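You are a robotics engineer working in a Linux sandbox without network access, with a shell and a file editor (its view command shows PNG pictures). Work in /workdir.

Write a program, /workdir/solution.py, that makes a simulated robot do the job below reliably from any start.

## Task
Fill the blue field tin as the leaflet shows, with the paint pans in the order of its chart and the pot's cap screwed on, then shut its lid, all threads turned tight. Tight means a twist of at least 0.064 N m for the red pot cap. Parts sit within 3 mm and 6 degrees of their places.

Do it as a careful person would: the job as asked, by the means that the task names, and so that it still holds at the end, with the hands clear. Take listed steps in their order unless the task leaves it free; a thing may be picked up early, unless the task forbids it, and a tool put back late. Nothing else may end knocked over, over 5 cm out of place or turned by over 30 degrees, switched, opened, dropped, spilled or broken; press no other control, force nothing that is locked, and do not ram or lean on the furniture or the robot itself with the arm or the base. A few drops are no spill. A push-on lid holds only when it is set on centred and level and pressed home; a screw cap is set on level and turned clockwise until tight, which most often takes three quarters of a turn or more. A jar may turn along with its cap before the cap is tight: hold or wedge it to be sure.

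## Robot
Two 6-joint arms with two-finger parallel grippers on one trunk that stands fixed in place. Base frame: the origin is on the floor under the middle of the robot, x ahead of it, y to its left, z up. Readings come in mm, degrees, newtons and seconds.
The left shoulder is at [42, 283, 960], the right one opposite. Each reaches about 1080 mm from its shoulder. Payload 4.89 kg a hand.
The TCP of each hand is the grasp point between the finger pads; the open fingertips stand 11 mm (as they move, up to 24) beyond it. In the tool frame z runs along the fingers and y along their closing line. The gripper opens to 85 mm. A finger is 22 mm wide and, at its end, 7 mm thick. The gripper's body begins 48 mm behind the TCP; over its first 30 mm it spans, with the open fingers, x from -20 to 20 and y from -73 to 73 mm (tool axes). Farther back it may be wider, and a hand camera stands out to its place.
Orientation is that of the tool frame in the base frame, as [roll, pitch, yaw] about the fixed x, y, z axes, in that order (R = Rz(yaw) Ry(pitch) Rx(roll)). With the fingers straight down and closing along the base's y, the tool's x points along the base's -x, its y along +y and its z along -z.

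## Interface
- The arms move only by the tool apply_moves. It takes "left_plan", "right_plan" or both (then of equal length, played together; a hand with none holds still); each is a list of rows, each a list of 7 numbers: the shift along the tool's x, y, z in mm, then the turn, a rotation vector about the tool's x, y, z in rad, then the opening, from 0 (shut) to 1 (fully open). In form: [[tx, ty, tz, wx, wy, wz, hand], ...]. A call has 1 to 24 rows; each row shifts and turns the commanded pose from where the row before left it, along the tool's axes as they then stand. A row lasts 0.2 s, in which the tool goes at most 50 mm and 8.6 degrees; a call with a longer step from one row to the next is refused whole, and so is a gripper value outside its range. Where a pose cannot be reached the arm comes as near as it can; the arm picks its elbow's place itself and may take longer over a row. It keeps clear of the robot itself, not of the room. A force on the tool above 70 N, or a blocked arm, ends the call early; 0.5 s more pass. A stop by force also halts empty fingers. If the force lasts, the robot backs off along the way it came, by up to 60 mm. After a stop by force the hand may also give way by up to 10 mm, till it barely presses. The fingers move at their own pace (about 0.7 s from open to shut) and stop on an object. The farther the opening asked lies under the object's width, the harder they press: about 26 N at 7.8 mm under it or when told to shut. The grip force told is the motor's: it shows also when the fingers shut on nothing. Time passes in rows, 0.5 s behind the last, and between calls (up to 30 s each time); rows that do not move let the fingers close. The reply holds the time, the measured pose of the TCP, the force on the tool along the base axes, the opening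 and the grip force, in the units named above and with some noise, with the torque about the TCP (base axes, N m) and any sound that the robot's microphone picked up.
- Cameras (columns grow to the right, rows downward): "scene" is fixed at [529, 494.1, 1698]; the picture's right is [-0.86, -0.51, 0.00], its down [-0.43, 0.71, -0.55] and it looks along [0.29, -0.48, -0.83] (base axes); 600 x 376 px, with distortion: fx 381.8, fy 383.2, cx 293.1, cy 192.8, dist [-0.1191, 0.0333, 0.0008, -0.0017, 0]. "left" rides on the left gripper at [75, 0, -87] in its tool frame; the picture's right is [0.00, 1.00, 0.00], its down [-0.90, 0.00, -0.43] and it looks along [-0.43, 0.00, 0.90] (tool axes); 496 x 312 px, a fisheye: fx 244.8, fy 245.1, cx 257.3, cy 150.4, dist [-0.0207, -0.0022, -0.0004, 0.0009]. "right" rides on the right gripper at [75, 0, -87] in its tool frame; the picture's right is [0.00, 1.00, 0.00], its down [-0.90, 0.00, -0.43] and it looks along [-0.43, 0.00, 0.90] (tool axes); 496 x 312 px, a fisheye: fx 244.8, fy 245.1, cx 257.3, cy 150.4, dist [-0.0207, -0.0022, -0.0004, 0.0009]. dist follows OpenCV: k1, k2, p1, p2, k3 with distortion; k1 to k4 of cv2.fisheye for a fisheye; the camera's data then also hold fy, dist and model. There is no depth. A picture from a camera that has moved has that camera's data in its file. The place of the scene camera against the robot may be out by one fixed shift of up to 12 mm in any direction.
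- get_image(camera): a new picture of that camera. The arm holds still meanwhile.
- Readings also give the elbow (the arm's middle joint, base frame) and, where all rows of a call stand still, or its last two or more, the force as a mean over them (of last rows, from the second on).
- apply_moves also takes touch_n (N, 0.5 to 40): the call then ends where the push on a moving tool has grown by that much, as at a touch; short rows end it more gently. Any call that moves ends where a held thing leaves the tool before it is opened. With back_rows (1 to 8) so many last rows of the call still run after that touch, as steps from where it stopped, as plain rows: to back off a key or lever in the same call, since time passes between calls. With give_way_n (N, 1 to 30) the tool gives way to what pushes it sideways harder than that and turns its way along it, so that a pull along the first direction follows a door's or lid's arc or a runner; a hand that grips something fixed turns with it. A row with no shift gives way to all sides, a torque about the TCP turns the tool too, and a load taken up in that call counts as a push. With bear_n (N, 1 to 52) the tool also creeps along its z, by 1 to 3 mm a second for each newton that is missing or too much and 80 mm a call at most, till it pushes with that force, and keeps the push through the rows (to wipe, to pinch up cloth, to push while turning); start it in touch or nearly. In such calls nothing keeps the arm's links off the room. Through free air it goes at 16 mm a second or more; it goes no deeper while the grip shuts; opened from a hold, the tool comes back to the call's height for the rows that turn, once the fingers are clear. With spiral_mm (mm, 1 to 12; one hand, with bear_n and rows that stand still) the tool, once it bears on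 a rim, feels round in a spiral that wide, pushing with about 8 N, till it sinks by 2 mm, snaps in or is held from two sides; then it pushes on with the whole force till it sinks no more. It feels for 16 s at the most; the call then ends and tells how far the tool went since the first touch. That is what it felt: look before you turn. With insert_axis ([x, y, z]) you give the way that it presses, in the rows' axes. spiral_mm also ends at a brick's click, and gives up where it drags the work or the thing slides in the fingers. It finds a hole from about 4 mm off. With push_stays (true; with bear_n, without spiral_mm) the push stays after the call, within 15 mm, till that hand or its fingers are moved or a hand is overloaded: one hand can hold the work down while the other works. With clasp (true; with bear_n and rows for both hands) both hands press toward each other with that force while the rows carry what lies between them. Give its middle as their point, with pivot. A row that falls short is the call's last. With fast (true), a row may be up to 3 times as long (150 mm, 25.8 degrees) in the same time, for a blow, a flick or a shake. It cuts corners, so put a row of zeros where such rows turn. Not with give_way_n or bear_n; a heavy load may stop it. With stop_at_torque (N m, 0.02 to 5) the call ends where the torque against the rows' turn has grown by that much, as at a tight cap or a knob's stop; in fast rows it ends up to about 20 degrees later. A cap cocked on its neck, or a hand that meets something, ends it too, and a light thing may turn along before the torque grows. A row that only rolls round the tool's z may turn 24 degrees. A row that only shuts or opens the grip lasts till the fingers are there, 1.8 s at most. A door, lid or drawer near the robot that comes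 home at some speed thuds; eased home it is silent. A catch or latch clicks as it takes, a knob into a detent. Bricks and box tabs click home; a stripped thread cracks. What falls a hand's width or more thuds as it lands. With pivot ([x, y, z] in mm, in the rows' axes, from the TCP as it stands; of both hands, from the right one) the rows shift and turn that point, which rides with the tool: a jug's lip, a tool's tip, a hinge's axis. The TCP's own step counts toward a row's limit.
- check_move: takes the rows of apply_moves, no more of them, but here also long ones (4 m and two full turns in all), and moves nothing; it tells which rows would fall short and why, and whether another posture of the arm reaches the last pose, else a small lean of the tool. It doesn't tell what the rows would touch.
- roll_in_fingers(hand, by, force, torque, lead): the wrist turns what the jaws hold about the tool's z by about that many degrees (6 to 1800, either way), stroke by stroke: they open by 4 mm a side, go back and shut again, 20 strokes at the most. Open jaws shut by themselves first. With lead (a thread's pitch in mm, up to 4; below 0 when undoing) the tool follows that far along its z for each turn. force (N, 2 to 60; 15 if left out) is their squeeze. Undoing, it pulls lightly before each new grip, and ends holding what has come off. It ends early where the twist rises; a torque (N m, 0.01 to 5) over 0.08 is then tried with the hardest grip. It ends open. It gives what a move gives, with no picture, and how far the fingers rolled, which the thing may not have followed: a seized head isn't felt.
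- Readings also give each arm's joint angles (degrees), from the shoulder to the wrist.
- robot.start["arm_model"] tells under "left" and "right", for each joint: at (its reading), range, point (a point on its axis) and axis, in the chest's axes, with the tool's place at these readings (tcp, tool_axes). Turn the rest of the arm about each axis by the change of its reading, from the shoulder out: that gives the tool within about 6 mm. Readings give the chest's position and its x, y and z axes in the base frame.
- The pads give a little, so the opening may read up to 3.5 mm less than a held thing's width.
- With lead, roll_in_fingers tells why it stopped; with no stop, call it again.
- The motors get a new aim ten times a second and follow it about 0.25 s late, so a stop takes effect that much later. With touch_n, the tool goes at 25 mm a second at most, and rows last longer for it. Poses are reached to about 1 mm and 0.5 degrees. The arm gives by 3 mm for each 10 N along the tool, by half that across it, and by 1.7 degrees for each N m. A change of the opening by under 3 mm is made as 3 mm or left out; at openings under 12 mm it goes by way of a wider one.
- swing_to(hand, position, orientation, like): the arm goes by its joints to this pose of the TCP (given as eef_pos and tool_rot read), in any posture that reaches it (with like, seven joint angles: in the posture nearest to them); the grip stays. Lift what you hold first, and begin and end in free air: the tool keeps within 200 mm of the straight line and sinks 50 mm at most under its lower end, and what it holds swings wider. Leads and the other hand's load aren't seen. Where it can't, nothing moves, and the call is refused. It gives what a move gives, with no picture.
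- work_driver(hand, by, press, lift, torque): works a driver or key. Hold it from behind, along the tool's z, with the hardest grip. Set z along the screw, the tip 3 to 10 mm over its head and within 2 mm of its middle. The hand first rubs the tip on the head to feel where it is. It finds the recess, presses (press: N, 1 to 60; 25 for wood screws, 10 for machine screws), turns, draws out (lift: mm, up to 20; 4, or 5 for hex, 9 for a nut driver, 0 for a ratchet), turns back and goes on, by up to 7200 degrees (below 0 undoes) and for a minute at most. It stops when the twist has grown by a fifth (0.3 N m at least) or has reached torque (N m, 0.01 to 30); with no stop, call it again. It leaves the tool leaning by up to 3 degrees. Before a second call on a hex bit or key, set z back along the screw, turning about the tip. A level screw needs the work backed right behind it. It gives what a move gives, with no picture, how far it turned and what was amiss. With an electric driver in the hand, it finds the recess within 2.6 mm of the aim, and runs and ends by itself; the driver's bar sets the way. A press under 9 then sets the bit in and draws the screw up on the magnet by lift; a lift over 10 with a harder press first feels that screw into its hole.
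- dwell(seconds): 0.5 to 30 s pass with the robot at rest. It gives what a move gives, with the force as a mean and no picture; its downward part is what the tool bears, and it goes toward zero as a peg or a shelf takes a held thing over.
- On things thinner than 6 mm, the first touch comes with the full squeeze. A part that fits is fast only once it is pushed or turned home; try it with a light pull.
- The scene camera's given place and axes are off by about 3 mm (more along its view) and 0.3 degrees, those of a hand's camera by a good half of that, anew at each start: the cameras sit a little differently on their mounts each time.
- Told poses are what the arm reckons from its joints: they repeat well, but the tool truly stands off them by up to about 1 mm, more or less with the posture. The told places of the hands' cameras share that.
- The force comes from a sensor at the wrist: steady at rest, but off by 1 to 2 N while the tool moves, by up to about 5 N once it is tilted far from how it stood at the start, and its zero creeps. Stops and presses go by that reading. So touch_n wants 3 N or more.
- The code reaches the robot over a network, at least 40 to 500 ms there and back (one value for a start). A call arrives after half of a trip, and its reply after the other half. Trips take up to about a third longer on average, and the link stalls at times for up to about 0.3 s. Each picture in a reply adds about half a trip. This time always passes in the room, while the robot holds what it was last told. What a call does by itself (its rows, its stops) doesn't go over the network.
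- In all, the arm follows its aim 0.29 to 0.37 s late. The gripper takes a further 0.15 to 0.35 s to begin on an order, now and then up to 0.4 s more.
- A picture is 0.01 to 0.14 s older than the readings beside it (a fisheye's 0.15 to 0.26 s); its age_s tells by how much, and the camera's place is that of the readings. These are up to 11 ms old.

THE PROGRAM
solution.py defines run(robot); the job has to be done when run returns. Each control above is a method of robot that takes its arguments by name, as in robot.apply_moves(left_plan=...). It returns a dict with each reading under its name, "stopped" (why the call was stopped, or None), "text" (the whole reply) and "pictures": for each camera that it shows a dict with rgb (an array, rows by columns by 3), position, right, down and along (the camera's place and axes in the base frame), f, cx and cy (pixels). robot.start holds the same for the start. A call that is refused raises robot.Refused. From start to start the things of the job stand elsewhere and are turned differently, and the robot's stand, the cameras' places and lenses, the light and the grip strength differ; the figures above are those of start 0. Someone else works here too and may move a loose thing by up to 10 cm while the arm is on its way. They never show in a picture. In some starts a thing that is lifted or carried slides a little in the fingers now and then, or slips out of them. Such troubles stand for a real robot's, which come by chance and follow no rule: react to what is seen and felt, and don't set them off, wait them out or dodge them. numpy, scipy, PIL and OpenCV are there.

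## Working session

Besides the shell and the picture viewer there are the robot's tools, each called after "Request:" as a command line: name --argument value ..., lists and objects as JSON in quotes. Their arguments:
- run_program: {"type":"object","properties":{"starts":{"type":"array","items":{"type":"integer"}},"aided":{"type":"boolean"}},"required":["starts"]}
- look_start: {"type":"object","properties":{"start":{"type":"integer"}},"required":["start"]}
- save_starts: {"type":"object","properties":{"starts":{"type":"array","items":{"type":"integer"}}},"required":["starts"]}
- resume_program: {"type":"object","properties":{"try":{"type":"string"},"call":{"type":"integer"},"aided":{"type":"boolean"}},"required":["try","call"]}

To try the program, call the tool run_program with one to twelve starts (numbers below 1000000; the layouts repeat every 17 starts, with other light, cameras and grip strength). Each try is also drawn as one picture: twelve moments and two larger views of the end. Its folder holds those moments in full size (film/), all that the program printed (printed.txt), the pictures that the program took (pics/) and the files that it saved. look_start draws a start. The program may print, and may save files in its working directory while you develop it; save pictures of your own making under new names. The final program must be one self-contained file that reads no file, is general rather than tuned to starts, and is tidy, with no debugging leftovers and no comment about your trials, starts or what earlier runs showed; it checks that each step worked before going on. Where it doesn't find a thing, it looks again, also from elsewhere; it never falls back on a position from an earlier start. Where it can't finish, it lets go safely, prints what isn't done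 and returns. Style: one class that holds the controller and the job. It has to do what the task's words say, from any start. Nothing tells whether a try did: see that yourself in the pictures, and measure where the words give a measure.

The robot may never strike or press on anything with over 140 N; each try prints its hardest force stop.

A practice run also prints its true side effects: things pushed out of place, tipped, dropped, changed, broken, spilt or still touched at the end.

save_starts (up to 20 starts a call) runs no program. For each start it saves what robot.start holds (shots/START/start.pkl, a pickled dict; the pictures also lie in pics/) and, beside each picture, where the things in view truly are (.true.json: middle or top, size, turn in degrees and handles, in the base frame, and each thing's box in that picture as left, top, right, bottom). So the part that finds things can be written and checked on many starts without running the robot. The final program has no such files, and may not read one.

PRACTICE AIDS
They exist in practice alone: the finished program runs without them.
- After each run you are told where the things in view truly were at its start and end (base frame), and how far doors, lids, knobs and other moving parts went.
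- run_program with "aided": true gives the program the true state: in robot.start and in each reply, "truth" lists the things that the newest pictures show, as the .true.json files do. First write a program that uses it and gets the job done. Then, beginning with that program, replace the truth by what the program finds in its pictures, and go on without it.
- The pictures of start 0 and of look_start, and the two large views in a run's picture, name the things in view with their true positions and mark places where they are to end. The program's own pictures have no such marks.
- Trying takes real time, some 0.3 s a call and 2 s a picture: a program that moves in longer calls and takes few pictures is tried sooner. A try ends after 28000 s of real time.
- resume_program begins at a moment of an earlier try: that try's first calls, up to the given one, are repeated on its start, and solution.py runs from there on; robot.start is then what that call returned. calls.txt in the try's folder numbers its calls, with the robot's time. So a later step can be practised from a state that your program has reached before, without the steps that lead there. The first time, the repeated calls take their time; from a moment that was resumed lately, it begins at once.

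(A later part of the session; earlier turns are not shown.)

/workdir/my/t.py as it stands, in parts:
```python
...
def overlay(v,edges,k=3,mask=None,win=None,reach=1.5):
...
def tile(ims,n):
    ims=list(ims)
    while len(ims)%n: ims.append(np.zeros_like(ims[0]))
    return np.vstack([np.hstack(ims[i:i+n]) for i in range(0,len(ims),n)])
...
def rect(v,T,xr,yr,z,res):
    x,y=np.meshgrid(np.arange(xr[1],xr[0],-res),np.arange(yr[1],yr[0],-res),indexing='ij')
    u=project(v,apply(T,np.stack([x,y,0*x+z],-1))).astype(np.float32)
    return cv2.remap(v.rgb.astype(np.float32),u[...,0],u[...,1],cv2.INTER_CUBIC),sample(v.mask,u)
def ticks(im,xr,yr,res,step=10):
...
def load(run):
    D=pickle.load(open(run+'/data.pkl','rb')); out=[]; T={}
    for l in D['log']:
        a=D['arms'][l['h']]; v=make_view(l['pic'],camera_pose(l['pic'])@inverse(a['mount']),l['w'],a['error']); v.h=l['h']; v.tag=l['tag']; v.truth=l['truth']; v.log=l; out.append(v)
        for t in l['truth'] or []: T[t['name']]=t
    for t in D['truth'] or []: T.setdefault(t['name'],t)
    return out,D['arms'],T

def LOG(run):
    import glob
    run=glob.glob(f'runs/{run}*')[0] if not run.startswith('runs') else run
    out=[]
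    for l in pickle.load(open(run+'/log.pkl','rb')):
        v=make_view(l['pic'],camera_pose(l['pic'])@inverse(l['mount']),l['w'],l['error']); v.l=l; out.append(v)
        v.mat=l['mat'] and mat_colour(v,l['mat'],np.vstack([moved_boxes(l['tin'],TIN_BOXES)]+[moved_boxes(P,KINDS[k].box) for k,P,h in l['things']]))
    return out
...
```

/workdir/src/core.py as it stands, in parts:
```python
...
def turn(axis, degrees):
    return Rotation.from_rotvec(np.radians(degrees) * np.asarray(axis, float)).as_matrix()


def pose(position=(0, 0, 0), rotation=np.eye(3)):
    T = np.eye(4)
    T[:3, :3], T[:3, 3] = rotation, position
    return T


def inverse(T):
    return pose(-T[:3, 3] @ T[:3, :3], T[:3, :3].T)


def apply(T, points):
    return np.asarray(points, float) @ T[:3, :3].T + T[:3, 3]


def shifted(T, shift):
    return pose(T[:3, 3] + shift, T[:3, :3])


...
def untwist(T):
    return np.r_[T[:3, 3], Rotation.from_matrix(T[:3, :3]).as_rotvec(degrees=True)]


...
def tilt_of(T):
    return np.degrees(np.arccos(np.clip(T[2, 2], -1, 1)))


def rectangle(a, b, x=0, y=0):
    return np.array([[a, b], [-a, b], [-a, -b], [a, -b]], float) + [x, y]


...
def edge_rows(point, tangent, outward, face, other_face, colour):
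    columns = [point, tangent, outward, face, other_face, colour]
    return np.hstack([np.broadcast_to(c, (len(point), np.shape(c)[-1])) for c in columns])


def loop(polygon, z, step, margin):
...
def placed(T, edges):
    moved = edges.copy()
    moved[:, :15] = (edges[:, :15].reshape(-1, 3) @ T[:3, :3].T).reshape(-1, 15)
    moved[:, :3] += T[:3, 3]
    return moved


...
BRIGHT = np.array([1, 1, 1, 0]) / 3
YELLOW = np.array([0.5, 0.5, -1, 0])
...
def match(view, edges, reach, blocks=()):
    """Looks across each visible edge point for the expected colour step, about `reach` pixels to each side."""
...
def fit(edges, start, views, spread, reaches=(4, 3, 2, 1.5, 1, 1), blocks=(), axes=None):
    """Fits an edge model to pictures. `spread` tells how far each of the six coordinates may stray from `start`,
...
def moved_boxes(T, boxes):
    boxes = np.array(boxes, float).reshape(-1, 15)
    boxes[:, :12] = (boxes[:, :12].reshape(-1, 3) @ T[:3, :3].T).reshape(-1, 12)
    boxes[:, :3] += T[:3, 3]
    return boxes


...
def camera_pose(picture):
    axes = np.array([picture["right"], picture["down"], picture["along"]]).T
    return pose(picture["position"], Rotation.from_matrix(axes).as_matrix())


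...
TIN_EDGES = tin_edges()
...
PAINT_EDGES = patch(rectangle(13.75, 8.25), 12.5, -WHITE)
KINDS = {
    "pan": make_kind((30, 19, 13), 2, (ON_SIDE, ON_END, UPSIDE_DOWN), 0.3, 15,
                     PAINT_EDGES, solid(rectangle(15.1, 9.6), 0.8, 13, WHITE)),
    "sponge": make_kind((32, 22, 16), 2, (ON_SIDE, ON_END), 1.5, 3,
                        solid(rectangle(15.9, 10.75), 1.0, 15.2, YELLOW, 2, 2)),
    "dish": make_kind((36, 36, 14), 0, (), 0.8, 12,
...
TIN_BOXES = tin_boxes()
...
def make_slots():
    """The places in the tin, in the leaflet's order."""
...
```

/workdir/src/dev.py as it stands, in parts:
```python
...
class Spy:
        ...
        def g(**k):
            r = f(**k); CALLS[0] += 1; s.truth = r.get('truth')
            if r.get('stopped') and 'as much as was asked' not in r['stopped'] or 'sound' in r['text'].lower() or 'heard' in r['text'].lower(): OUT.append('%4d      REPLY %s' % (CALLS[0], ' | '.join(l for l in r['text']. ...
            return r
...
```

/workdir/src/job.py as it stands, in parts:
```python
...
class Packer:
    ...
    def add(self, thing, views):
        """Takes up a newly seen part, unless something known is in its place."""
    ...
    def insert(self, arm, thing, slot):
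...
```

View /workdir/pics/s1.png

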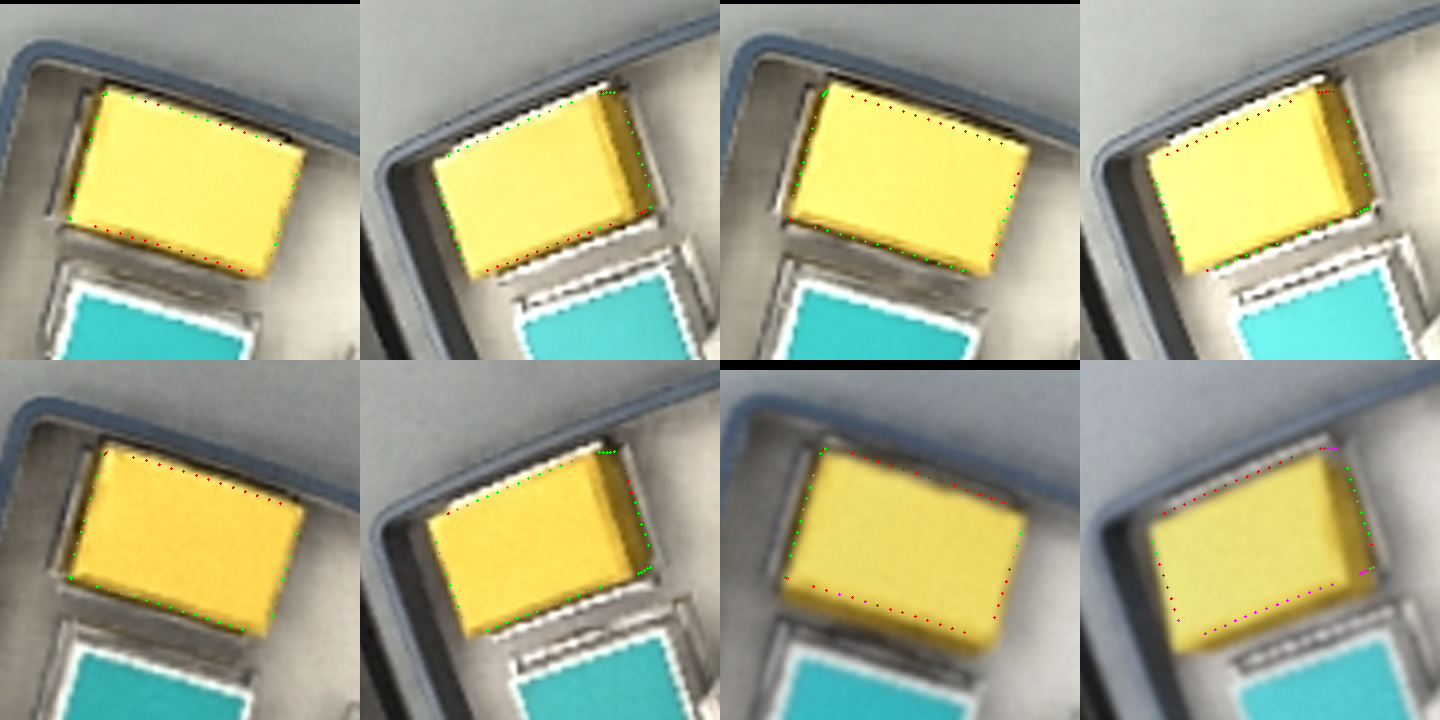

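```bash
cd /workdir && cat > my/s2.py <<'EOF'
import sys,glob; sys.path.insert(0,'my')
from t import *
KN={'pan':'pan','sponge':'sponge','dish':'dish','pot':'pot','cap':'cap','brush':'brush'}
def truth_near(l,kind,p):
    c=[t for t in l['truth'] or [] if 'centre' in t and kind in t['name'] and not (kind=='pot' and 'cap' in t['name'])]
    if not c: return None
    t=min(c,key=lambda t:np.linalg.norm(np.array(t['centre'])-p))
    return t if np.linalg.norm(np.array(t['centre'])-p)<25 else None
if __name__=='__main__':
  for run in sys.argv[1:]:
    D=pickle.load(open(glob.glob(f'runs/{run}*')[0]+'/log.pkl','rb'))
    print(run)
    for i,l in enumerate(D):
        if l['held'] is None: continue
        kind=[k for k,P,h in l['things'] if h][0]
        tool=camera_pose(l['pic'])@inverse(l['mount']); P=tool@l['held']
        t=truth_near(l,kind,P[:3,3])
        if t is None: print(i,kind,'none'); continue
        d=(np.array(t['centre'])-P[:3,3])@tool[:3,:3]
        if np.abs(d[0])>1.6 or abs(d[2])>1.8 or abs(t['tilt']-tilt_of(P))>4: print(i,l['h'],kind,'true-prior in tool',d,t['tilt'],'%.1f'%tilt_of(P))
EOF
python my/s2.py 021_start39 021_start35 021_start36 021_start44 021_start42 021_start37
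```

```text
021_start39
35 left pan true-prior in tool [-1.09  0.61  1.87] 1 0.3
44 left pan true-prior in tool [1.75 0.7  1.19] 1 0.3
64 right pan true-prior in tool [ 2.05  0.35 -1.07] 0 0.3
81 left pan true-prior in tool [-2.16  0.36  1.48] 8 7.8
82 left pan true-prior in tool [-0.91 -0.22  1.95] 1 0.5
126 left sponge true-prior in tool [-2.   0.1  0.8] 1 2.9
127 left sponge true-prior in tool [ 1.76 -0.02 -2.18] 2 0.3
146 cap none
147 cap none
153 brush none
154 brush none
021_start35
42 left pan true-prior in tool [-1.87  0.22 -0.93] 0 0.6
52 left pan true-prior in tool [-2.13  0.89 -1.49] 0 0.4
64 left pan true-prior in tool [-0.1   1.59 -2.31] 1 0.5
103 left sponge true-prior in tool [-1.96  0.18 -1.37] 1 0.1
118 left sponge true-prior in tool [-2.94  0.07 -0.83] 0 3.3
125 left sponge true-prior in tool [ 0.47  0.56 -1.88] 0 8.0
126 left sponge true-prior in tool [ 1.41  1.35 -2.39] 8 0.4
132 left sponge true-prior in tool [ 1.9   1.17 -0.75] 10 7.7
133 left sponge true-prior in tool [ 0.6   1.02 -1.27] 17 0.3
134 left sponge true-prior in tool [ 0.85  1.16 -1.37] 16 0.4
140 left sponge true-prior in tool [ 0.63  0.61 -0.02] 6 13.0
141 left sponge true-prior in tool [0.83 0.73 0.02] 7 0.3
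142 left sponge true-prior in tool [-0.01  0.53 -0.35] 7 0.3
148 left sponge true-prior in tool [-3.18  0.49 -0.6 ] 2 1.7
149 left sponge true-prior in tool [-0.45  0.95 -1.87] 2 0.2
156 left sponge true-prior in tool [-3.53  1.11 -1.04] 0 2.6
165 left sponge true-prior in tool [ 1.74  0.89 -1.39] 4 0.4
171 left sponge true-prior in tool [-3.57  0.34 -1.01] 1 4.8
172 left sponge true-prior in tool [-0.17  0.91 -1.02] 6 0.2
179 left sponge true-prior in tool [-2.44  0.93 -1.56] 3 1.9
180 left sponge true-prior in tool [-0.94  0.97 -1.17] 5 0.1
193 left sponge true-prior in tool [ 1.06  0.9  -2.1 ] 4 3.7
194 left sponge true-prior in tool [ 1.69  0.7  -2.03] 6 0.1
021_start36
103 left pan true-prior in tool [ 1.8  -0.68  0.69] 0 0.3
121 left sponge true-prior in tool [-2.49 -1.15  0.2 ] 1 2.3
128 left sponge true-prior in tool [-1.73  1.04  0.06] 0 1.3
129 left sponge true-prior in tool [ 3.09  1.3  -3.57] 2 0.3
150 left sponge true-prior in tool [-2.23 -1.5   1.41] 1 4.4
171 left sponge true-prior in tool [-0.51  1.5  -0.02] 0 4.1
193 left sponge true-prior in tool [-1.63  1.51  0.83] 0 3.1
201 left sponge true-prior in tool [-1.91 -1.52  0.09] 1 3.5
208 left sponge true-prior in tool [-2.35 -2.5  -0.57] 3 5.3
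209 left sponge true-prior in tool [ 0.18 -1.36 -0.44] 8 0.2
021_start44
25 left pan true-prior in tool [1.69 0.81 0.67] 0 0.1
35 right pan true-prior in tool [ 2.25 -0.12 -0.01] 0 0.2
55 right pan true-prior in tool [2.05 0.21 0.69] 0 0.2
60 left pan true-prior in tool [ 1.78 -0.14  0.43] 0 0.2
97 left sponge true-prior in tool [-1.91 -0.39  0.24] 2 3.9
104 left sponge true-prior in tool [-1.86 -0.02  0.79] 2 4.3
105 left sponge true-prior in tool [-1.2  -0.54  0.79] 5 0.0
118 left sponge true-prior in tool [-2.55  0.21  0.39] 4 4.5
132 left sponge true-prior in tool [-3.23 -0.27  0.23] 2 5.3
139 left sponge true-prior in tool [-2.07 -0.43 -0.36] 4 4.7
153 left sponge true-prior in tool [-1.69 -0.1   0.11] 0 1.7
160 left sponge true-prior in tool [-2.24 -0.67  0.1 ] 2 5.6
161 left sponge true-prior in tool [-0.67 -0.49  0.73] 5 0.3
167 left sponge true-prior in tool [ 1.91 -0.17  1.14] 0 14.9
172 left sponge true-prior in tool [1.99 0.83 0.51] 0 0.1
179 left sponge true-prior in tool [-1.89 -0.03  0.2 ] 2 3.8
193 left sponge true-prior in tool [ 1.77  1.01 -0.65] 4 0.1
021_start42
63 right pan true-prior in tool [1.01 0.17 1.04] 0 173.0
021_start37
```

```bash
cd /workdir && cat > my/s1.py <<'EOF'
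import sys; sys.path.insert(0,'my')
from t import *
ims=[]
for run,ids in (('021_start39',[111,112,113,126]),('021_start36',[107,113,128,129])):
    L=LOG(run)
    for i in ids:
        v=L[i]; l=v.l
        G=v.tool@l['held'] if l['held'] is not None else [P for k,P,h in l['things'] if k=='sponge'][0]
        ims.append(overlay(v,placed(G,KINDS['sponge'].edges),3,win=(G[:3,3],60)))
cv2.imwrite('pics/s1.png',tile(ims,4))
EOF
python my/s1.py
```

```text
(no output)
```

View /workdir/pics/s1.png

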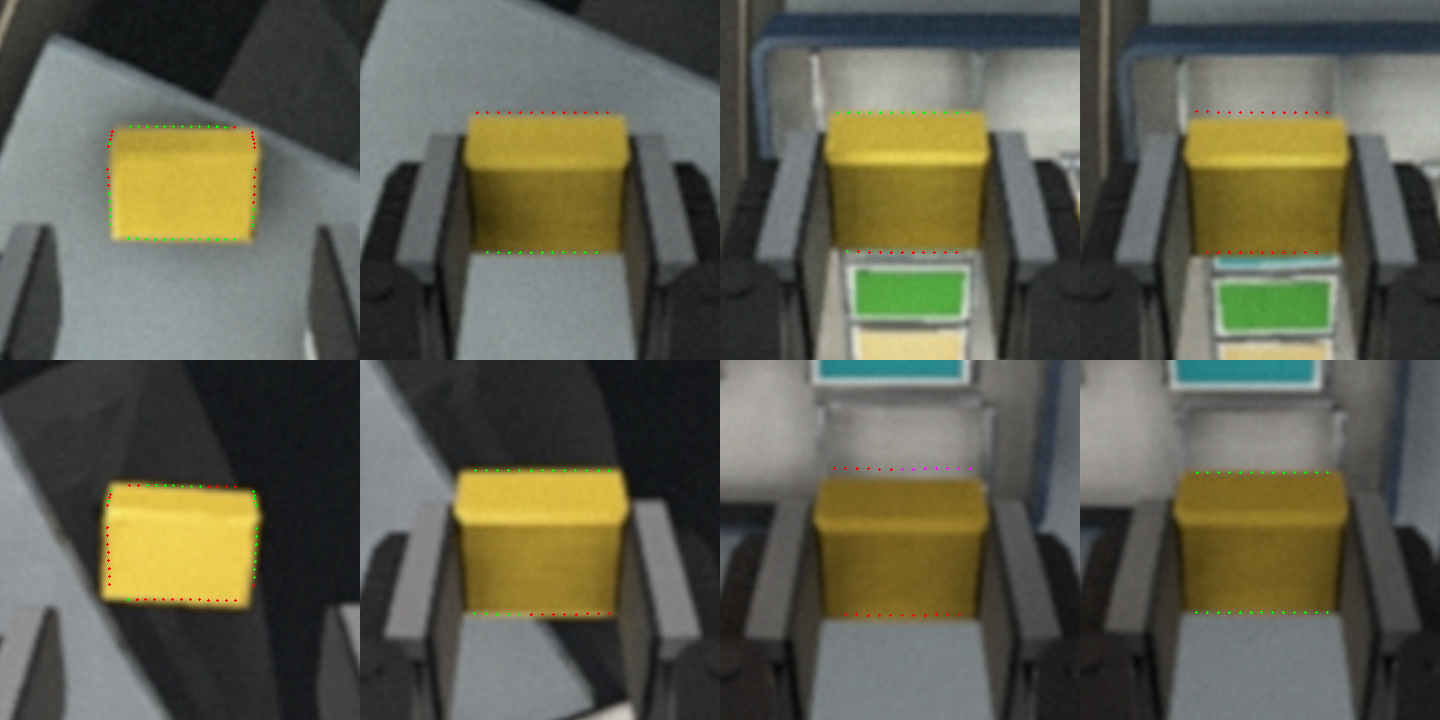

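```bash
cd /workdir && cat > my/s3.py <<'EOF'
import sys,glob,re; sys.path.insert(0,'my')
from t import *
from s2 import truth_near
SL={s.name:s for s in make_slots()}
def cases(runs):
    out=[]
    for run in runs:
        d=glob.glob(f'runs/{run}*')[0]; L=LOG(run); seen=set()
        for line in open(d+'/notes.txt'):
            m=re.match(r'\s*\d+\s+\d+ p(\d+)\s+check (.*?) \d\.\d\d',line)
            if not m: continue
            i,name=int(m[1]),m[2]
            if i in seen: continue
            seen.add(i)
            if i+1>=len(L): continue
            s=SL[name]; tin=L[i+1].l['tin'].copy(); tin[2,3]=L[i].l['tin'][2,3]
            tin=L[i].l['tin']
            f=fit(TIN_EDGES,tin,[L[i-1],L[i]],[3,3,.01,.01,.01,1.5],(5,3,2,1.5,1,1)); tin=f.pose
            G=tin@s.pose
            if s.kind=='cap': G=shifted(G,-4*Z)
            t=truth_near(L[i].l,s.kind,G[:3,3])
            others=[(k,P) for k,P,h in L[i].l['things'] if np.linalg.norm(P[:2,3]-G[:2,3])>10]
            blocks=np.vstack([moved_boxes(tin,TIN_BOXES)]+[moved_boxes(P,KINDS[k].box) for k,P in others])
            out.append((run,i,name,s.kind,G,[L[i-1],L[i]],blocks,t))
    return out
if __name__=='__main__':
    C=cases(sys.argv[1:]); pickle.dump(C,open('/tmp/checks.pkl','wb')); print(len(C))
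EOF
python my/s3.py 021_start39 021_start35 021_start36 021_start44 021_start42 021_start37
cat > my/s4.py <<'EOF'
import sys; sys.path.insert(0,'my')
from t import *
C=pickle.load(open('/tmp/checks.pkl','rb'))
for run,i,name,kind,G,views,blocks,t in C:
    if kind not in sys.argv[1:]: continue
    E=KINDS[kind].edges
    E=E[E[:,2]>5.5-KINDS[kind].size[2]/2] if kind not in('cap','brush') else E
    a=fit(E,G,views,[1,1,.1,.1,.1,2],(3,2,1.5,1,1),blocks)
    b=max((fit(E,s,views,[2,2,2,6,6,4],(4,3,2,1.5,1,1),blocks) for s in [G]+[G@pose(2*Z,turn(ax,12)) for ax in (X,-X,Y,-Y)]),key=lambda f:f.support)
    c=fit(E,G,views,[2,2,2,6,6,4],(4,3,2,1.5,1,1),blocks)
    print(run[-2:],i,name,t and (t['centre'][2],t['tilt']),'| %.2f'%a.support,untwist(inverse(G)@a.pose)[[0,1,5]].round(1),'| %.2f'%c.support,untwist(inverse(G)@c.pose).round(1),'| %.2f'%b.support,untwist(inverse(G)@b.pose).round(1)[2:5])
EOF
python my/s4.py sponge dish pot cap brush
```

```text
108
39 122 sponge (770.0, 0) | 0.86 [0.2 0.4 0. ] | 0.88 [ 0.2  0.4  0.5 -0.2 -1.6  0. ] | 0.93 [ 0.6 -6.2 -1.2]
39 129 sponge (771.0, 6) | 0.75 [-0.9 -0.6  0.1] | 0.83 [-1.1 -0.3  1.   3.   0.4  0. ] | 0.89 [ 1.4  8.6 -0.4]
39 134 dish (769.0, 0) | 0.79 [ 0.9  0.1 -0. ] | 0.81 [ 0.8  0.1 -0.1 -0.1  2.2 -0.6] | 0.81 [-0.1 -0.1  2.2]
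39 139 pot (774.0, 0) | 0.87 [-0.5 -0.1 -0. ] | 0.87 [-0.5 -0.  -0.2  0.1  0.4  0.1] | 0.87 [-0.2 -0.3  0.4]
39 149 cap None | 0.93 [-0.2  0.2 -0. ] | 0.97 [-0.   0.2 -0.7  1.3 -0.9 -0. ] | 0.97 [-0.7  1.3 -0.9]
39 156 brush None | 0.80 [1.5 0.7 0.1] | 0.83 [ 1.5  0.7  0.2 -1.4 -0.8  0.1] | 0.83 [ 0.3 -1.4 -0.7]
35 106 sponge (770.0, 0) | 0.73 [ 0.4 -0.1 -0.4] | 0.80 [ 0.7 -0.1  1.4  0.6 -7.6 -0.2] | 0.87 [ 1.  11.2 -1.9]
35 114 sponge (770.0, 0) | 0.59 [ 0.  -0.6  0.2] | 0.69 [ 0.3 -0.4  1.4  1.1 -1.1  0.4] | 0.87 [ 1.2 -9.5  1. ]
35 121 sponge (770.0, 0) | 0.61 [0.3 0.  0.4] | 0.73 [ 0.2 -0.1  1.6  0.9 -1.7 -0.5] | 0.88 [ 1.4 -8.5 -0.5]
35 128 sponge (771.0, 7) | 0.56 [ 0.  -0.1  0.6] | 0.72 [ 0.2  0.1  2.3  0.3 -0.5  0.5] | 0.93 [ 1.6 -9.4  1.5]
35 136 sponge (772.0, 12) | 0.54 [ 0.4  0.4 -0.1] | 0.64 [ 0.3 -0.2  2.4 -0.8  0.4  1.8] | 0.95 [  2.4 -11.5   1.1]
35 144 sponge (770.0, 0) | 0.82 [0.4 0.2 0. ] | 0.87 [ 0.4  0.4  0.9  1.4 -1.   0.2] | 0.90 [ 0.9 -7.5  0.3]
35 151 sponge (770.0, 0) | 0.65 [ 0.4 -0.5  0.3] | 0.74 [ 0.4 -0.3  1.4  1.5 -1.6  0.6] | 0.89 [ 1.3 -8.4 -0.7]
35 159 sponge (770.0, 0) | 0.66 [-0.1 -0.3  1. ] | 0.78 [ 0.3  0.   1.5  1.9 -2.   0.4] | 0.90 [  4.    2.2 -14. ]
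35 167 sponge (770.0, 0) | 0.64 [ 0.  -0.5  0.3] | 0.78 [ 0.6 -0.2  1.8  0.5 -6.2 -0.4] | 0.87 [ 1.  -9.3  1.3]
35 174 sponge (770.0, 0) | 0.63 [ 0.2 -0.6  0.1] | 0.72 [ 0.3 -0.1  1.2  1.6 -1.9 -0.3] | 0.90 [ 1.3 -9.7 -0.1]
35 182 sponge (770.0, 0) | 0.67 [ 0.2 -0.6  0.2] | 0.75 [ 0.4 -0.5  1.4  0.5 -2.4  0.3] | 0.93 [ 1.1 -8.6  0.5]
35 189 sponge (770.0, 0) | 0.66 [ 0.3 -0.4  0.4] | 0.77 [ 0.6 -0.1  1.7  1.5 -8.2  0.1] | 0.85 [ 1.2 11.6 -1.3]
35 196 sponge (770.0, 0) | 0.68 [ 0.1 -0.4  0.3] | 0.78 [ 0.4 -0.2  1.3  0.7 -1.9  0.2] | 0.90 [ 1.1 -8.8 -0.1]
35 205 sponge (770.0, 0) | 0.80 [0.4 0.2 0.4] | 0.88 [ 0.4  0.3  1.2  1.4 -2.2  0.1] | 0.92 [  2.9   1.4 -11.2]
36 116 sponge (770.0, 0) | 0.70 [ 0.3  0.2 -0.3] | 0.76 [ 0.3  0.1  1.2  2.3 -2.5  0.2] | 0.90 [ 0.7 -7.1  0.5]
36 124 sponge (770.0, 0) | 0.75 [ 0.2 -0.   0.1] | 0.80 [ 0.3  0.   0.7  1.3 -2.1  0.7] | 0.85 [ 1.1 11.7 -1.1]
36 131 sponge (772.0, 15) | 0.54 [ 0.3 -1.2  0.7] | 0.90 [ 0.  -2.2  2.8 -9.1  0.2  0. ] | 0.96 [  2.9 -14.2  -0.5]
36 138 sponge (770.0, 0) | 0.63 [ 0.1 -0.2 -0.1] | 0.77 [ 0.1 -0.3  1.5  0.9 -2.5  0.3] | 0.88 [ 1.3 -7.8  0.5]
36 146 sponge (770.0, 0) | 0.70 [ 0.2 -0.3  0.2] | 0.76 [ 0.3 -0.2  0.9  1.6 -2.7  0.7] | 0.89 [ 0.9 -8.8 -0. ]
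36 153 sponge (770.0, 0) | 0.72 [0.2 0.2 0.3] | 0.80 [ 0.3  0.3  1.1  1.4 -1.8 -0.3] | 0.90 [ 1.  -7.4 -0.2]
36 160 sponge (770.0, 0) | 0.77 [ 0.1 -0.1  0.6] | 0.81 [ 0.2  0.   1.1  1.9 -2.2  0.1] | 0.93 [ 1.1 -6.8  0.8]
36 167 sponge (770.0, 0) | 0.73 [ 0.2 -0.1  0. ] | 0.79 [ 0.3  0.   1.   1.  -1.7  0.1] | 0.84 [  3.1   0.6 -12.9]
36 174 sponge (770.0, 0) | 0.75 [0.2 0.  0.3] | 0.82 [ 0.3  0.1  0.9  1.7 -1.6  0.1] | 0.90 [ 0.6 -7.1  0.7]
36 183 sponge (770.0, 0) | 0.70 [ 0.1 -0.3 -0.4] | 0.81 [ 0.1 -0.3  1.4  1.2 -2.   0.3] | 0.89 [  3.6   1.1 -13.2]
36 196 sponge (770.0, 0) | 0.73 [ 0.2 -0.5  0.2] | 0.77 [ 0.2 -0.4  0.9  1.2 -3.   0.4] | 0.91 [ 0.7 -9.5  0.1]
36 204 sponge (770.0, 0) | 0.77 [0.2 0.1 0.2] | 0.81 [ 0.3  0.3  0.9  1.1 -2.4 -0.2] | 0.94 [ 0.9 -6.2  1. ]
36 211 sponge (770.0, 0) | 0.72 [ 0.2 -0.4 -0.3] | 0.78 [ 0.2 -0.4  0.9  1.2 -2.3  0.2] | 0.87 [ 0.7 -7.6 -0.9]
44 93 sponge (770.0, 0) | 0.83 [ 0.3  0.3 -0.2] | 0.89 [ 0.4  0.3  0.9  0.8 -2.9  0. ] | 0.91 [ 1.2 10.8 -2.6]
44 100 sponge (770.0, 0) | 0.78 [ 0.2  0.1 -0.5] | 0.86 [ 0.2  0.3  1.2  1.4 -3.  -0.4] | 0.91 [ 1.  -7.5 -1. ]
44 107 sponge (770.0, 0) | 0.79 [ 0.1  0.3 -0.2] | 0.87 [ 0.2  0.5  0.8  0.9 -3.5 -0.6] | 0.92 [ 0.7 -8.2 -2. ]
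44 114 sponge (770.0, 0) | 0.79 [0.3 0.  0.1] | 0.84 [ 0.4  0.   0.9  0.1 -2.4  0.1] | 0.91 [ 0.8 -8.1 -1.3]
44 121 sponge (770.0, 0) | 0.85 [ 0.2  0.3 -0.1] | 0.88 [ 0.3  0.3  0.9  0.2 -5.3  0.2] | 0.93 [ 0.3 -7.2 -0.7]
44 128 sponge (770.0, 0) | 0.81 [ 0.3  0.1 -0.2] | 0.84 [ 0.4  0.1  0.8  0.1 -3.6 -0.1] | 0.92 [ 0.5 -8.4 -0.9]
44 135 sponge (770.0, 0) | 0.80 [ 0.2  0.1 -0.2] | 0.84 [ 0.3  0.2  1.   1.  -1.9 -0. ] | 0.87 [ 1.1 -7.7 -1.8]
44 142 sponge (770.0, 0) | 0.74 [ 0.   0.1 -0.3] | 0.79 [ 0.1  0.   1.  -0.1 -3.6  0.1] | 0.87 [ 0.8 -7.2 -1. ]
44 149 sponge (770.0, 0) | 0.80 [ 0.2  0.2 -0.2] | 0.82 [ 0.3  0.3  0.4  1.1 -1.6 -0.1] | 0.86 [ 0.9  9.9 -1.8]
44 156 sponge (770.0, 0) | 0.80 [ 0.3  0.3 -0.2] | 0.84 [ 0.4  0.3  0.9  0.8 -2.7  0.2] | 0.92 [ 0.7 -7.8 -0.9]
44 163 sponge (770.0, 0) | 0.78 [ 0.2  0.1 -0.5] | 0.82 [ 0.4  0.   1.1 -0.2 -6.8 -0.3] | 0.89 [ 0.6 -8.3 -1.8]
44 175 sponge (770.0, 0) | 0.85 [ 0.3  0.3 -0.2] | 0.87 [ 0.5  0.4  0.6  0.6 -3.3  0.2] | 0.94 [  2.6   0.5 -12.9]
44 182 sponge (770.0, 0) | 0.76 [ 0.1 -0.5 -0.2] | 0.76 [ 0.2 -0.4  0.5  0.5 -2.6 -0.3] | 0.89 [ 0.7 -8.8 -1.4]
```

```bash
cd /workdir && cat > my/s5.py <<'EOF'
import sys; sys.path.insert(0,'my')
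from t import *
C=[c for c in pickle.load(open('/tmp/checks.pkl','rb')) if c[3]=='sponge']
ims=[]
for n in (0,1,2,5,16,18,28,29):
    run,i,name,kind,G,views,blocks,t=C[n]
    for v in views:
        im,_=rect(v,G,(-26,26),(-20,20),8,0.15)
        im=ticks(im,(-26,26),(-20,20),0.15,100)
        for x in (-16,16): cv2.line(im,(0,int((26-x)/.15)),(20,int((26-x)/.15)),(0,0,255),1); cv2.line(im,(246,int((26-x)/.15)),(266,int((26-x)/.15)),(0,0,255),1)
        for y in (-11,11): cv2.line(im,(int((20-y)/.15),0),(int((20-y)/.15),40),(0,0,255),1); cv2.line(im,(int((20-y)/.15),300),(int((20-y)/.15),346),(0,0,255),1)
        cv2.putText(im,'%s %d t%d'%(run[-2:],i,t['tilt']),(5,15),0,.5,(255,0,0),1)
        ims.append(im)
    print([apply(inverse(G),v.camera[:3,3]).round() for v in views])
cv2.imwrite('pics/s1.png',tile(ims,6))
EOF
python my/s5.py
```

```text
[array([-24.,  -3., 160.]), array([ 67.,  -3., 160.])]
[array([-23.,  -3., 161.]), array([ 67.,  -4., 160.])]
[array([-22.,  -4., 161.]), array([ 67.,  -4., 161.])]
[array([-23.,  -3., 160.]), array([ 66.,  -5., 160.])]
[array([-24.,  -7., 156.]), array([ 65.,  -7., 156.])]
[array([-24.,  -7., 156.]), array([ 65.,  -7., 155.])]
[array([-23.,  -8., 157.]), array([ 65.,  -8., 157.])]
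[array([-24.,  -4., 161.]), array([ 65.,  -4., 161.])]
```

View /workdir/pics/s1.png

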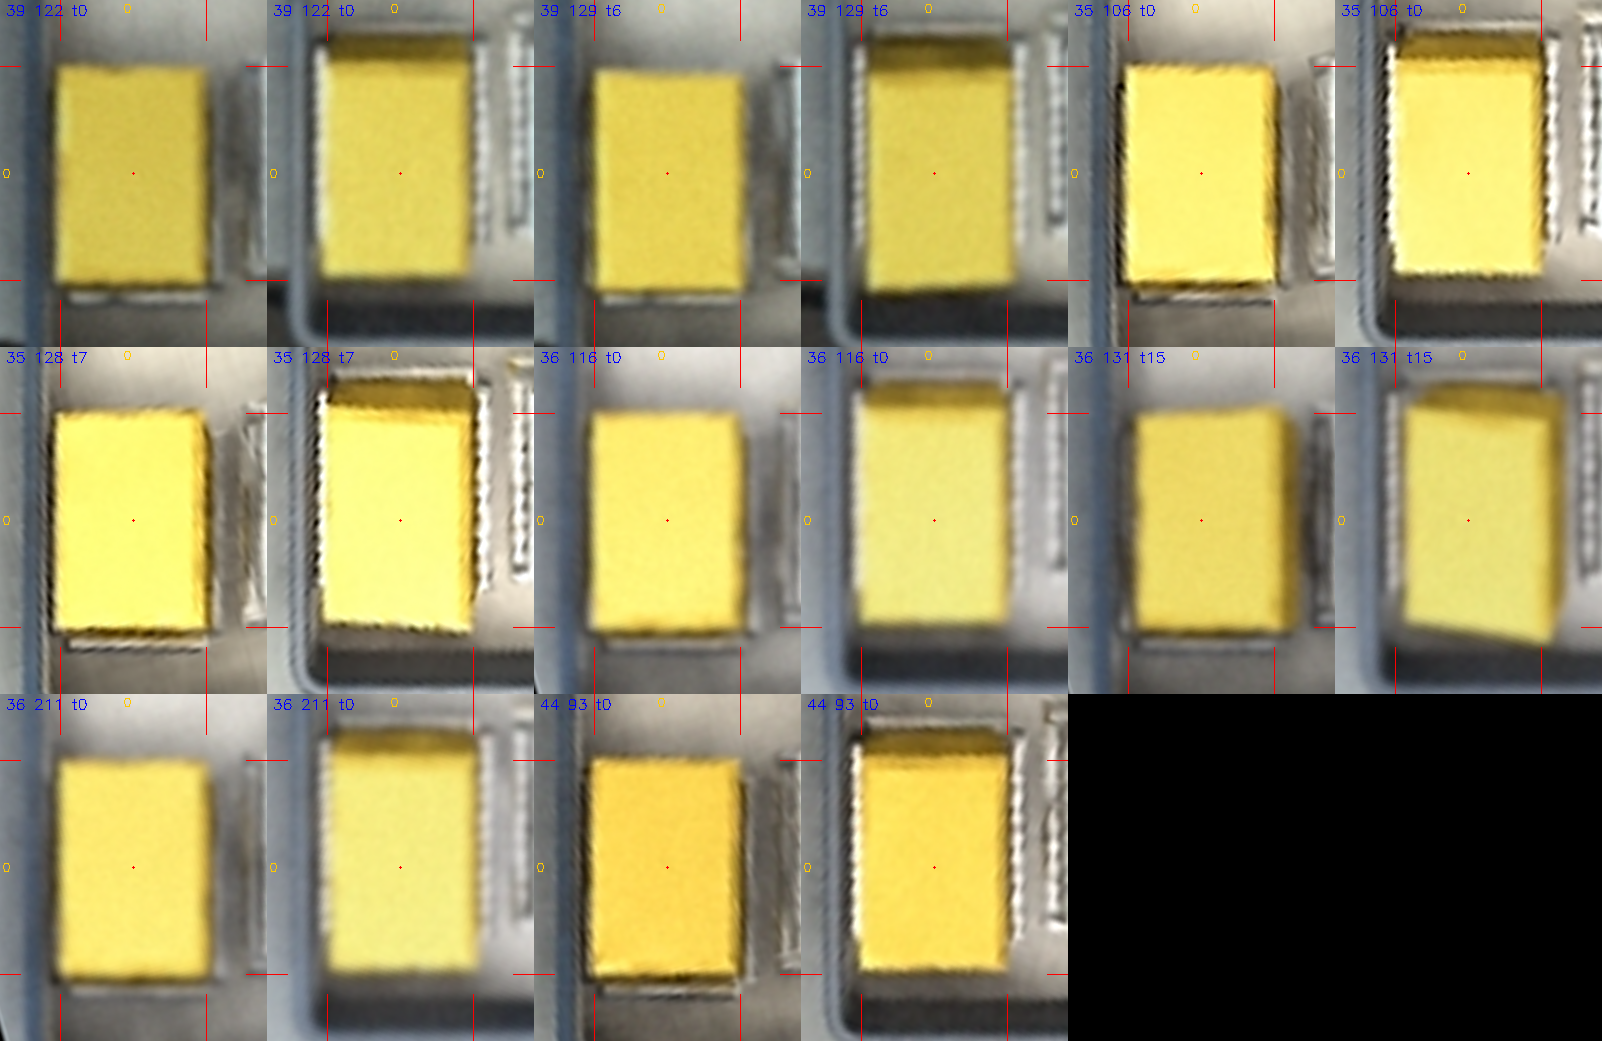

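```bash
cd /workdir && cat > my/s6.py <<'EOF'
import sys; sys.path.insert(0,'my')
from t import *
C=[c for c in pickle.load(open('/tmp/checks.pkl','rb')) if c[3]=='sponge']
def crease(polygon,z,colour,step=2.0,margin=1.0):
    point,tangent,out=loop(polygon,z,step,margin)
    return edge_rows(point,tangent,out,out,0*Z,colour)
def model(a,b,z,cr=True):
    P=rectangle(a,b); point,tangent,out=loop(P,z,2,2)
    rows=[edge_rows(point,tangent,out,-out,0*Z,YELLOW)]
    if cr: rows.append(edge_rows(point,tangent,out,out-0.15*Z,0*Z,BRIGHT))
    rows.append(edge_rows(point,tangent,out,out,out-0.15*Z,YELLOW))
    return placed(pose(-8*Z),np.vstack(rows))
for a,b,z in ((16,11.1,14.5),(16.1,11.2,14.8),(16,11,15.2)):
    E=model(a,b,z); R=[]
    for run,i,name,kind,G,views,blocks,t in C:
        c=fit(E,G,views,[2,2,2,6,6,4],(4,3,2,1.5,1,1),blocks)
        R.append(np.r_[t['tilt'],c.support,untwist(inverse(G)@c.pose)])
    R=np.array(R); g=R[:,0]==0
    print(a,b,z,'mean',R[g].mean(0),'sd',R[g].std(0),'max',np.abs(R[g]).max(0)); print(R[~g])
EOF
python my/s6.py
```

```text
16 11.1 14.5 mean [ 0.    0.88  0.2   0.08  0.82  0.47  1.29 -0.05] sd [0.   0.03 0.11 0.21 0.33 0.5  0.57 0.23] max [0.   0.95 0.41 0.47 1.58 1.61 2.23 0.64]
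[[ 6.    0.81 -1.24 -0.23  1.12  2.75  1.75  0.21]
 [ 7.    0.82  0.36  0.01  1.92 -1.16  1.54 -0.23]
 [12.    0.75  0.24 -0.3   2.18 -2.26  0.61  0.3 ]
 [15.    0.63 -0.13 -1.73  2.   -2.35 -0.23 -0.16]]
16.1 11.2 14.8 mean [ 0.    0.92  0.14  0.09  0.28  0.27  0.67 -0.01] sd [0.   0.03 0.11 0.21 0.32 0.53 0.51 0.25] max [0.   0.96 0.33 0.5  1.02 1.69 1.57 0.76]
[[ 6.    0.83 -1.29 -0.13  0.69  2.55  1.21  0.62]
 [ 7.    0.87  0.27 -0.07  1.32 -2.25  0.89 -0.28]
 [12.    0.8   0.18 -0.44  1.76 -2.93  0.27  0.16]
 [15.    0.65 -0.11 -1.89  1.93 -2.23 -0.66 -0.1 ]]
16 11 15.2 mean [ 0.    0.86  0.2   0.1   0.22  0.8   1.3  -0.07] sd [0.   0.04 0.11 0.2  0.33 0.53 0.61 0.21] max [0.   0.93 0.4  0.48 0.89 1.82 2.35 0.6 ]
[[ 6.    0.81 -1.25 -0.23  0.51  3.09  1.75  0.11]
 [ 7.    0.79  0.33  0.04  1.29 -0.82  1.51 -0.42]
 [12.    0.74  0.19 -0.17  1.67 -0.93  0.67  0.32]
 [15.    0.63 -0.02 -1.64  1.56 -1.33 -0.48 -0.04]]
```

```bash
cd /workdir && cat >> my/s6.py <<'EOF'
print('multi')
for a,b,z in ((16.1,11.2,14.9),):
  for spread in (6,20):
    E=model(a,b,z); R=[]
    for run,i,name,kind,G,views,blocks,t in C:
        s=fit(E,G,views,[1,1,.1,.1,.1,2],(3,2,1.5,1,1),blocks)
        c=max((fit(E,s,views,[2,2,2,spread,spread,4],(3,2,1.5,1,1),blocks) for s in [G]+[G@pose(1.5*Z,turn(ax,9)) for ax in (X,-X,Y,-Y)]),key=lambda f:f.support)
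        R.append(np.r_[t['tilt'],s.support,c.support,untwist(inverse(G)@c.pose)])
    R=np.array(R); g=R[:,0]==0
    print(a,b,z,'mean',R[g].mean(0),'sd',R[g].std(0),'\nmax',np.abs(R[g]).max(0),'min',R[g].min(0)); print(R[~g])
EOF
python my/s6.py | sed -n '/multi/,$p'
```

```text
multi
16.1 11.2 14.9 mean [ 0.    0.91  0.93  0.21  0.1   0.5   0.43 -1.19 -0.09] sd [0.   0.03 0.03 0.19 0.3  0.66 1.51 3.38 0.28] 
max [0.   0.97 0.96 0.63 1.02 2.03 4.76 7.73 0.82] min [ 0.    0.85  0.86 -0.09 -0.41 -0.35 -3.71 -7.73 -0.82]
[[ 6.    0.82  0.84 -1.29  0.39  0.82  7.61  1.38  0.05]
 [ 7.    0.82  0.92  0.47 -0.19  2.45 -3.11 -6.77 -0.57]
 [12.    0.69  0.84  0.59 -0.79  3.43 -4.05 -6.99 -0.66]
 [15.    0.59  0.7  -0.02 -2.46  2.24 -9.38  0.36  0.13]]
16.1 11.2 14.9 mean [ 0.    0.91  0.93  0.2   0.08  0.48  0.28 -0.94 -0.07] sd [0.   0.03 0.03 0.19 0.22 0.65 0.96 3.2  0.26] 
max [0.   0.97 0.97 0.61 0.45 2.01 2.09 7.68 0.76] min [ 0.    0.85  0.86 -0.1  -0.39 -0.29 -1.89 -7.68 -0.76]
[[  6.     0.82   0.85  -1.29   0.13   0.56   5.08   1.1    0.25]
 [  7.     0.82   0.93   0.46  -0.29   2.51  -4.11  -6.57  -0.51]
 [ 12.     0.69   0.84   0.54  -1.07   3.45  -8.1   -6.73  -0.64]
 [ 15.     0.59   0.93  -0.08  -2.73   2.32 -14.98   0.95   0.15]]
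```

```bash
cd /workdir && cat > my/s7.py <<'EOF'
import sys; sys.path.insert(0,'my')
from t import *
C=[c for c in pickle.load(open('/tmp/checks.pkl','rb')) if c[3]=='pan']
E0=KINDS['pan'].edges
for nm,E in (('all',E0),('top',E0[E0[:,2]>-1]),('paint',placed(pose(-6.5*Z),PAINT_EDGES))):
    R=[]
    for run,i,name,kind,G,views,blocks,t in C:
        s=fit(E,G,views,[1,1,.1,.1,.1,2],(3,2,1.5,1,1),blocks)
        c=fit(E,G,views,[2,2,2,8,8,4],(4,3,2,1.5,1,1),blocks)
        R.append(np.r_[t['tilt'] if t else -1,s.support,c.support,untwist(inverse(G)@c.pose)])
    R=np.array(R); g=R[:,0]<=0
    print(nm,g.sum(),'mean',R[g].mean(0),'sd',R[g].std(0),'\nmax',np.abs(R[g]).max(0),'min',R[g].min(0)); print(R[~g])
EOF
python my/s7.py
```

```text
all 59 mean [ 0.    0.84  0.86  0.15  0.21  0.73 -0.19  0.27  0.02] sd [0.   0.06 0.06 0.24 0.31 0.33 1.24 0.42 0.25] 
max [0.   0.93 0.94 0.61 1.05 1.5  3.83 1.39 0.64] min [ 0.    0.66  0.69 -0.38 -0.55 -0.3  -3.31 -0.46 -0.5 ]
[[  9.     0.66   0.84   0.07  -0.38   2.16   8.     0.     0.19]
 [ 15.     0.49   0.65   0.12  -0.15   2.57 -15.68   0.43   0.02]
 [ 10.     0.63   0.91  -0.14   0.42   1.6  -10.27   0.16   0.15]]
top 59 mean [ 0.    0.84  0.86  0.14  0.21  0.72 -0.17  0.34  0.02] sd [0.   0.06 0.06 0.24 0.3  0.32 1.23 0.46 0.28] 
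max [0.   0.93 0.94 0.58 0.94 1.49 3.87 1.76 0.69] min [ 0.    0.66  0.7  -0.39 -0.56 -0.25 -3.14 -0.33 -0.69]
[[  9.     0.66   0.85   0.03  -0.39   2.16   7.99   0.38   0.16]
 [ 15.     0.49   0.79   0.17  -0.39   2.82 -15.93   0.59   0.11]
 [ 10.     0.63   0.92  -0.12   0.41   1.63 -10.25   0.07   0.16]]
paint 59 mean [ 0.    0.92  0.95  0.11  0.21  0.27 -0.03  0.49 -0.  ] sd [0.   0.05 0.03 0.24 0.31 0.32 2.64 1.   0.43] 
max [0.   0.97 0.99 0.49 0.83 0.95 6.26 2.74 1.16] min [ 0.    0.74  0.74 -0.41 -0.54 -0.38 -6.26 -1.6  -1.16]
[[  9.     0.73   0.95   0.02  -0.28   1.45   9.26  -0.49   0.19]
 [ 15.     0.5    0.93   0.19  -0.19   1.7  -18.22  -1.01  -0.99]
 [ 10.     0.54   0.96  -0.18   0.44   1.26 -10.9    0.53   0.38]]
```

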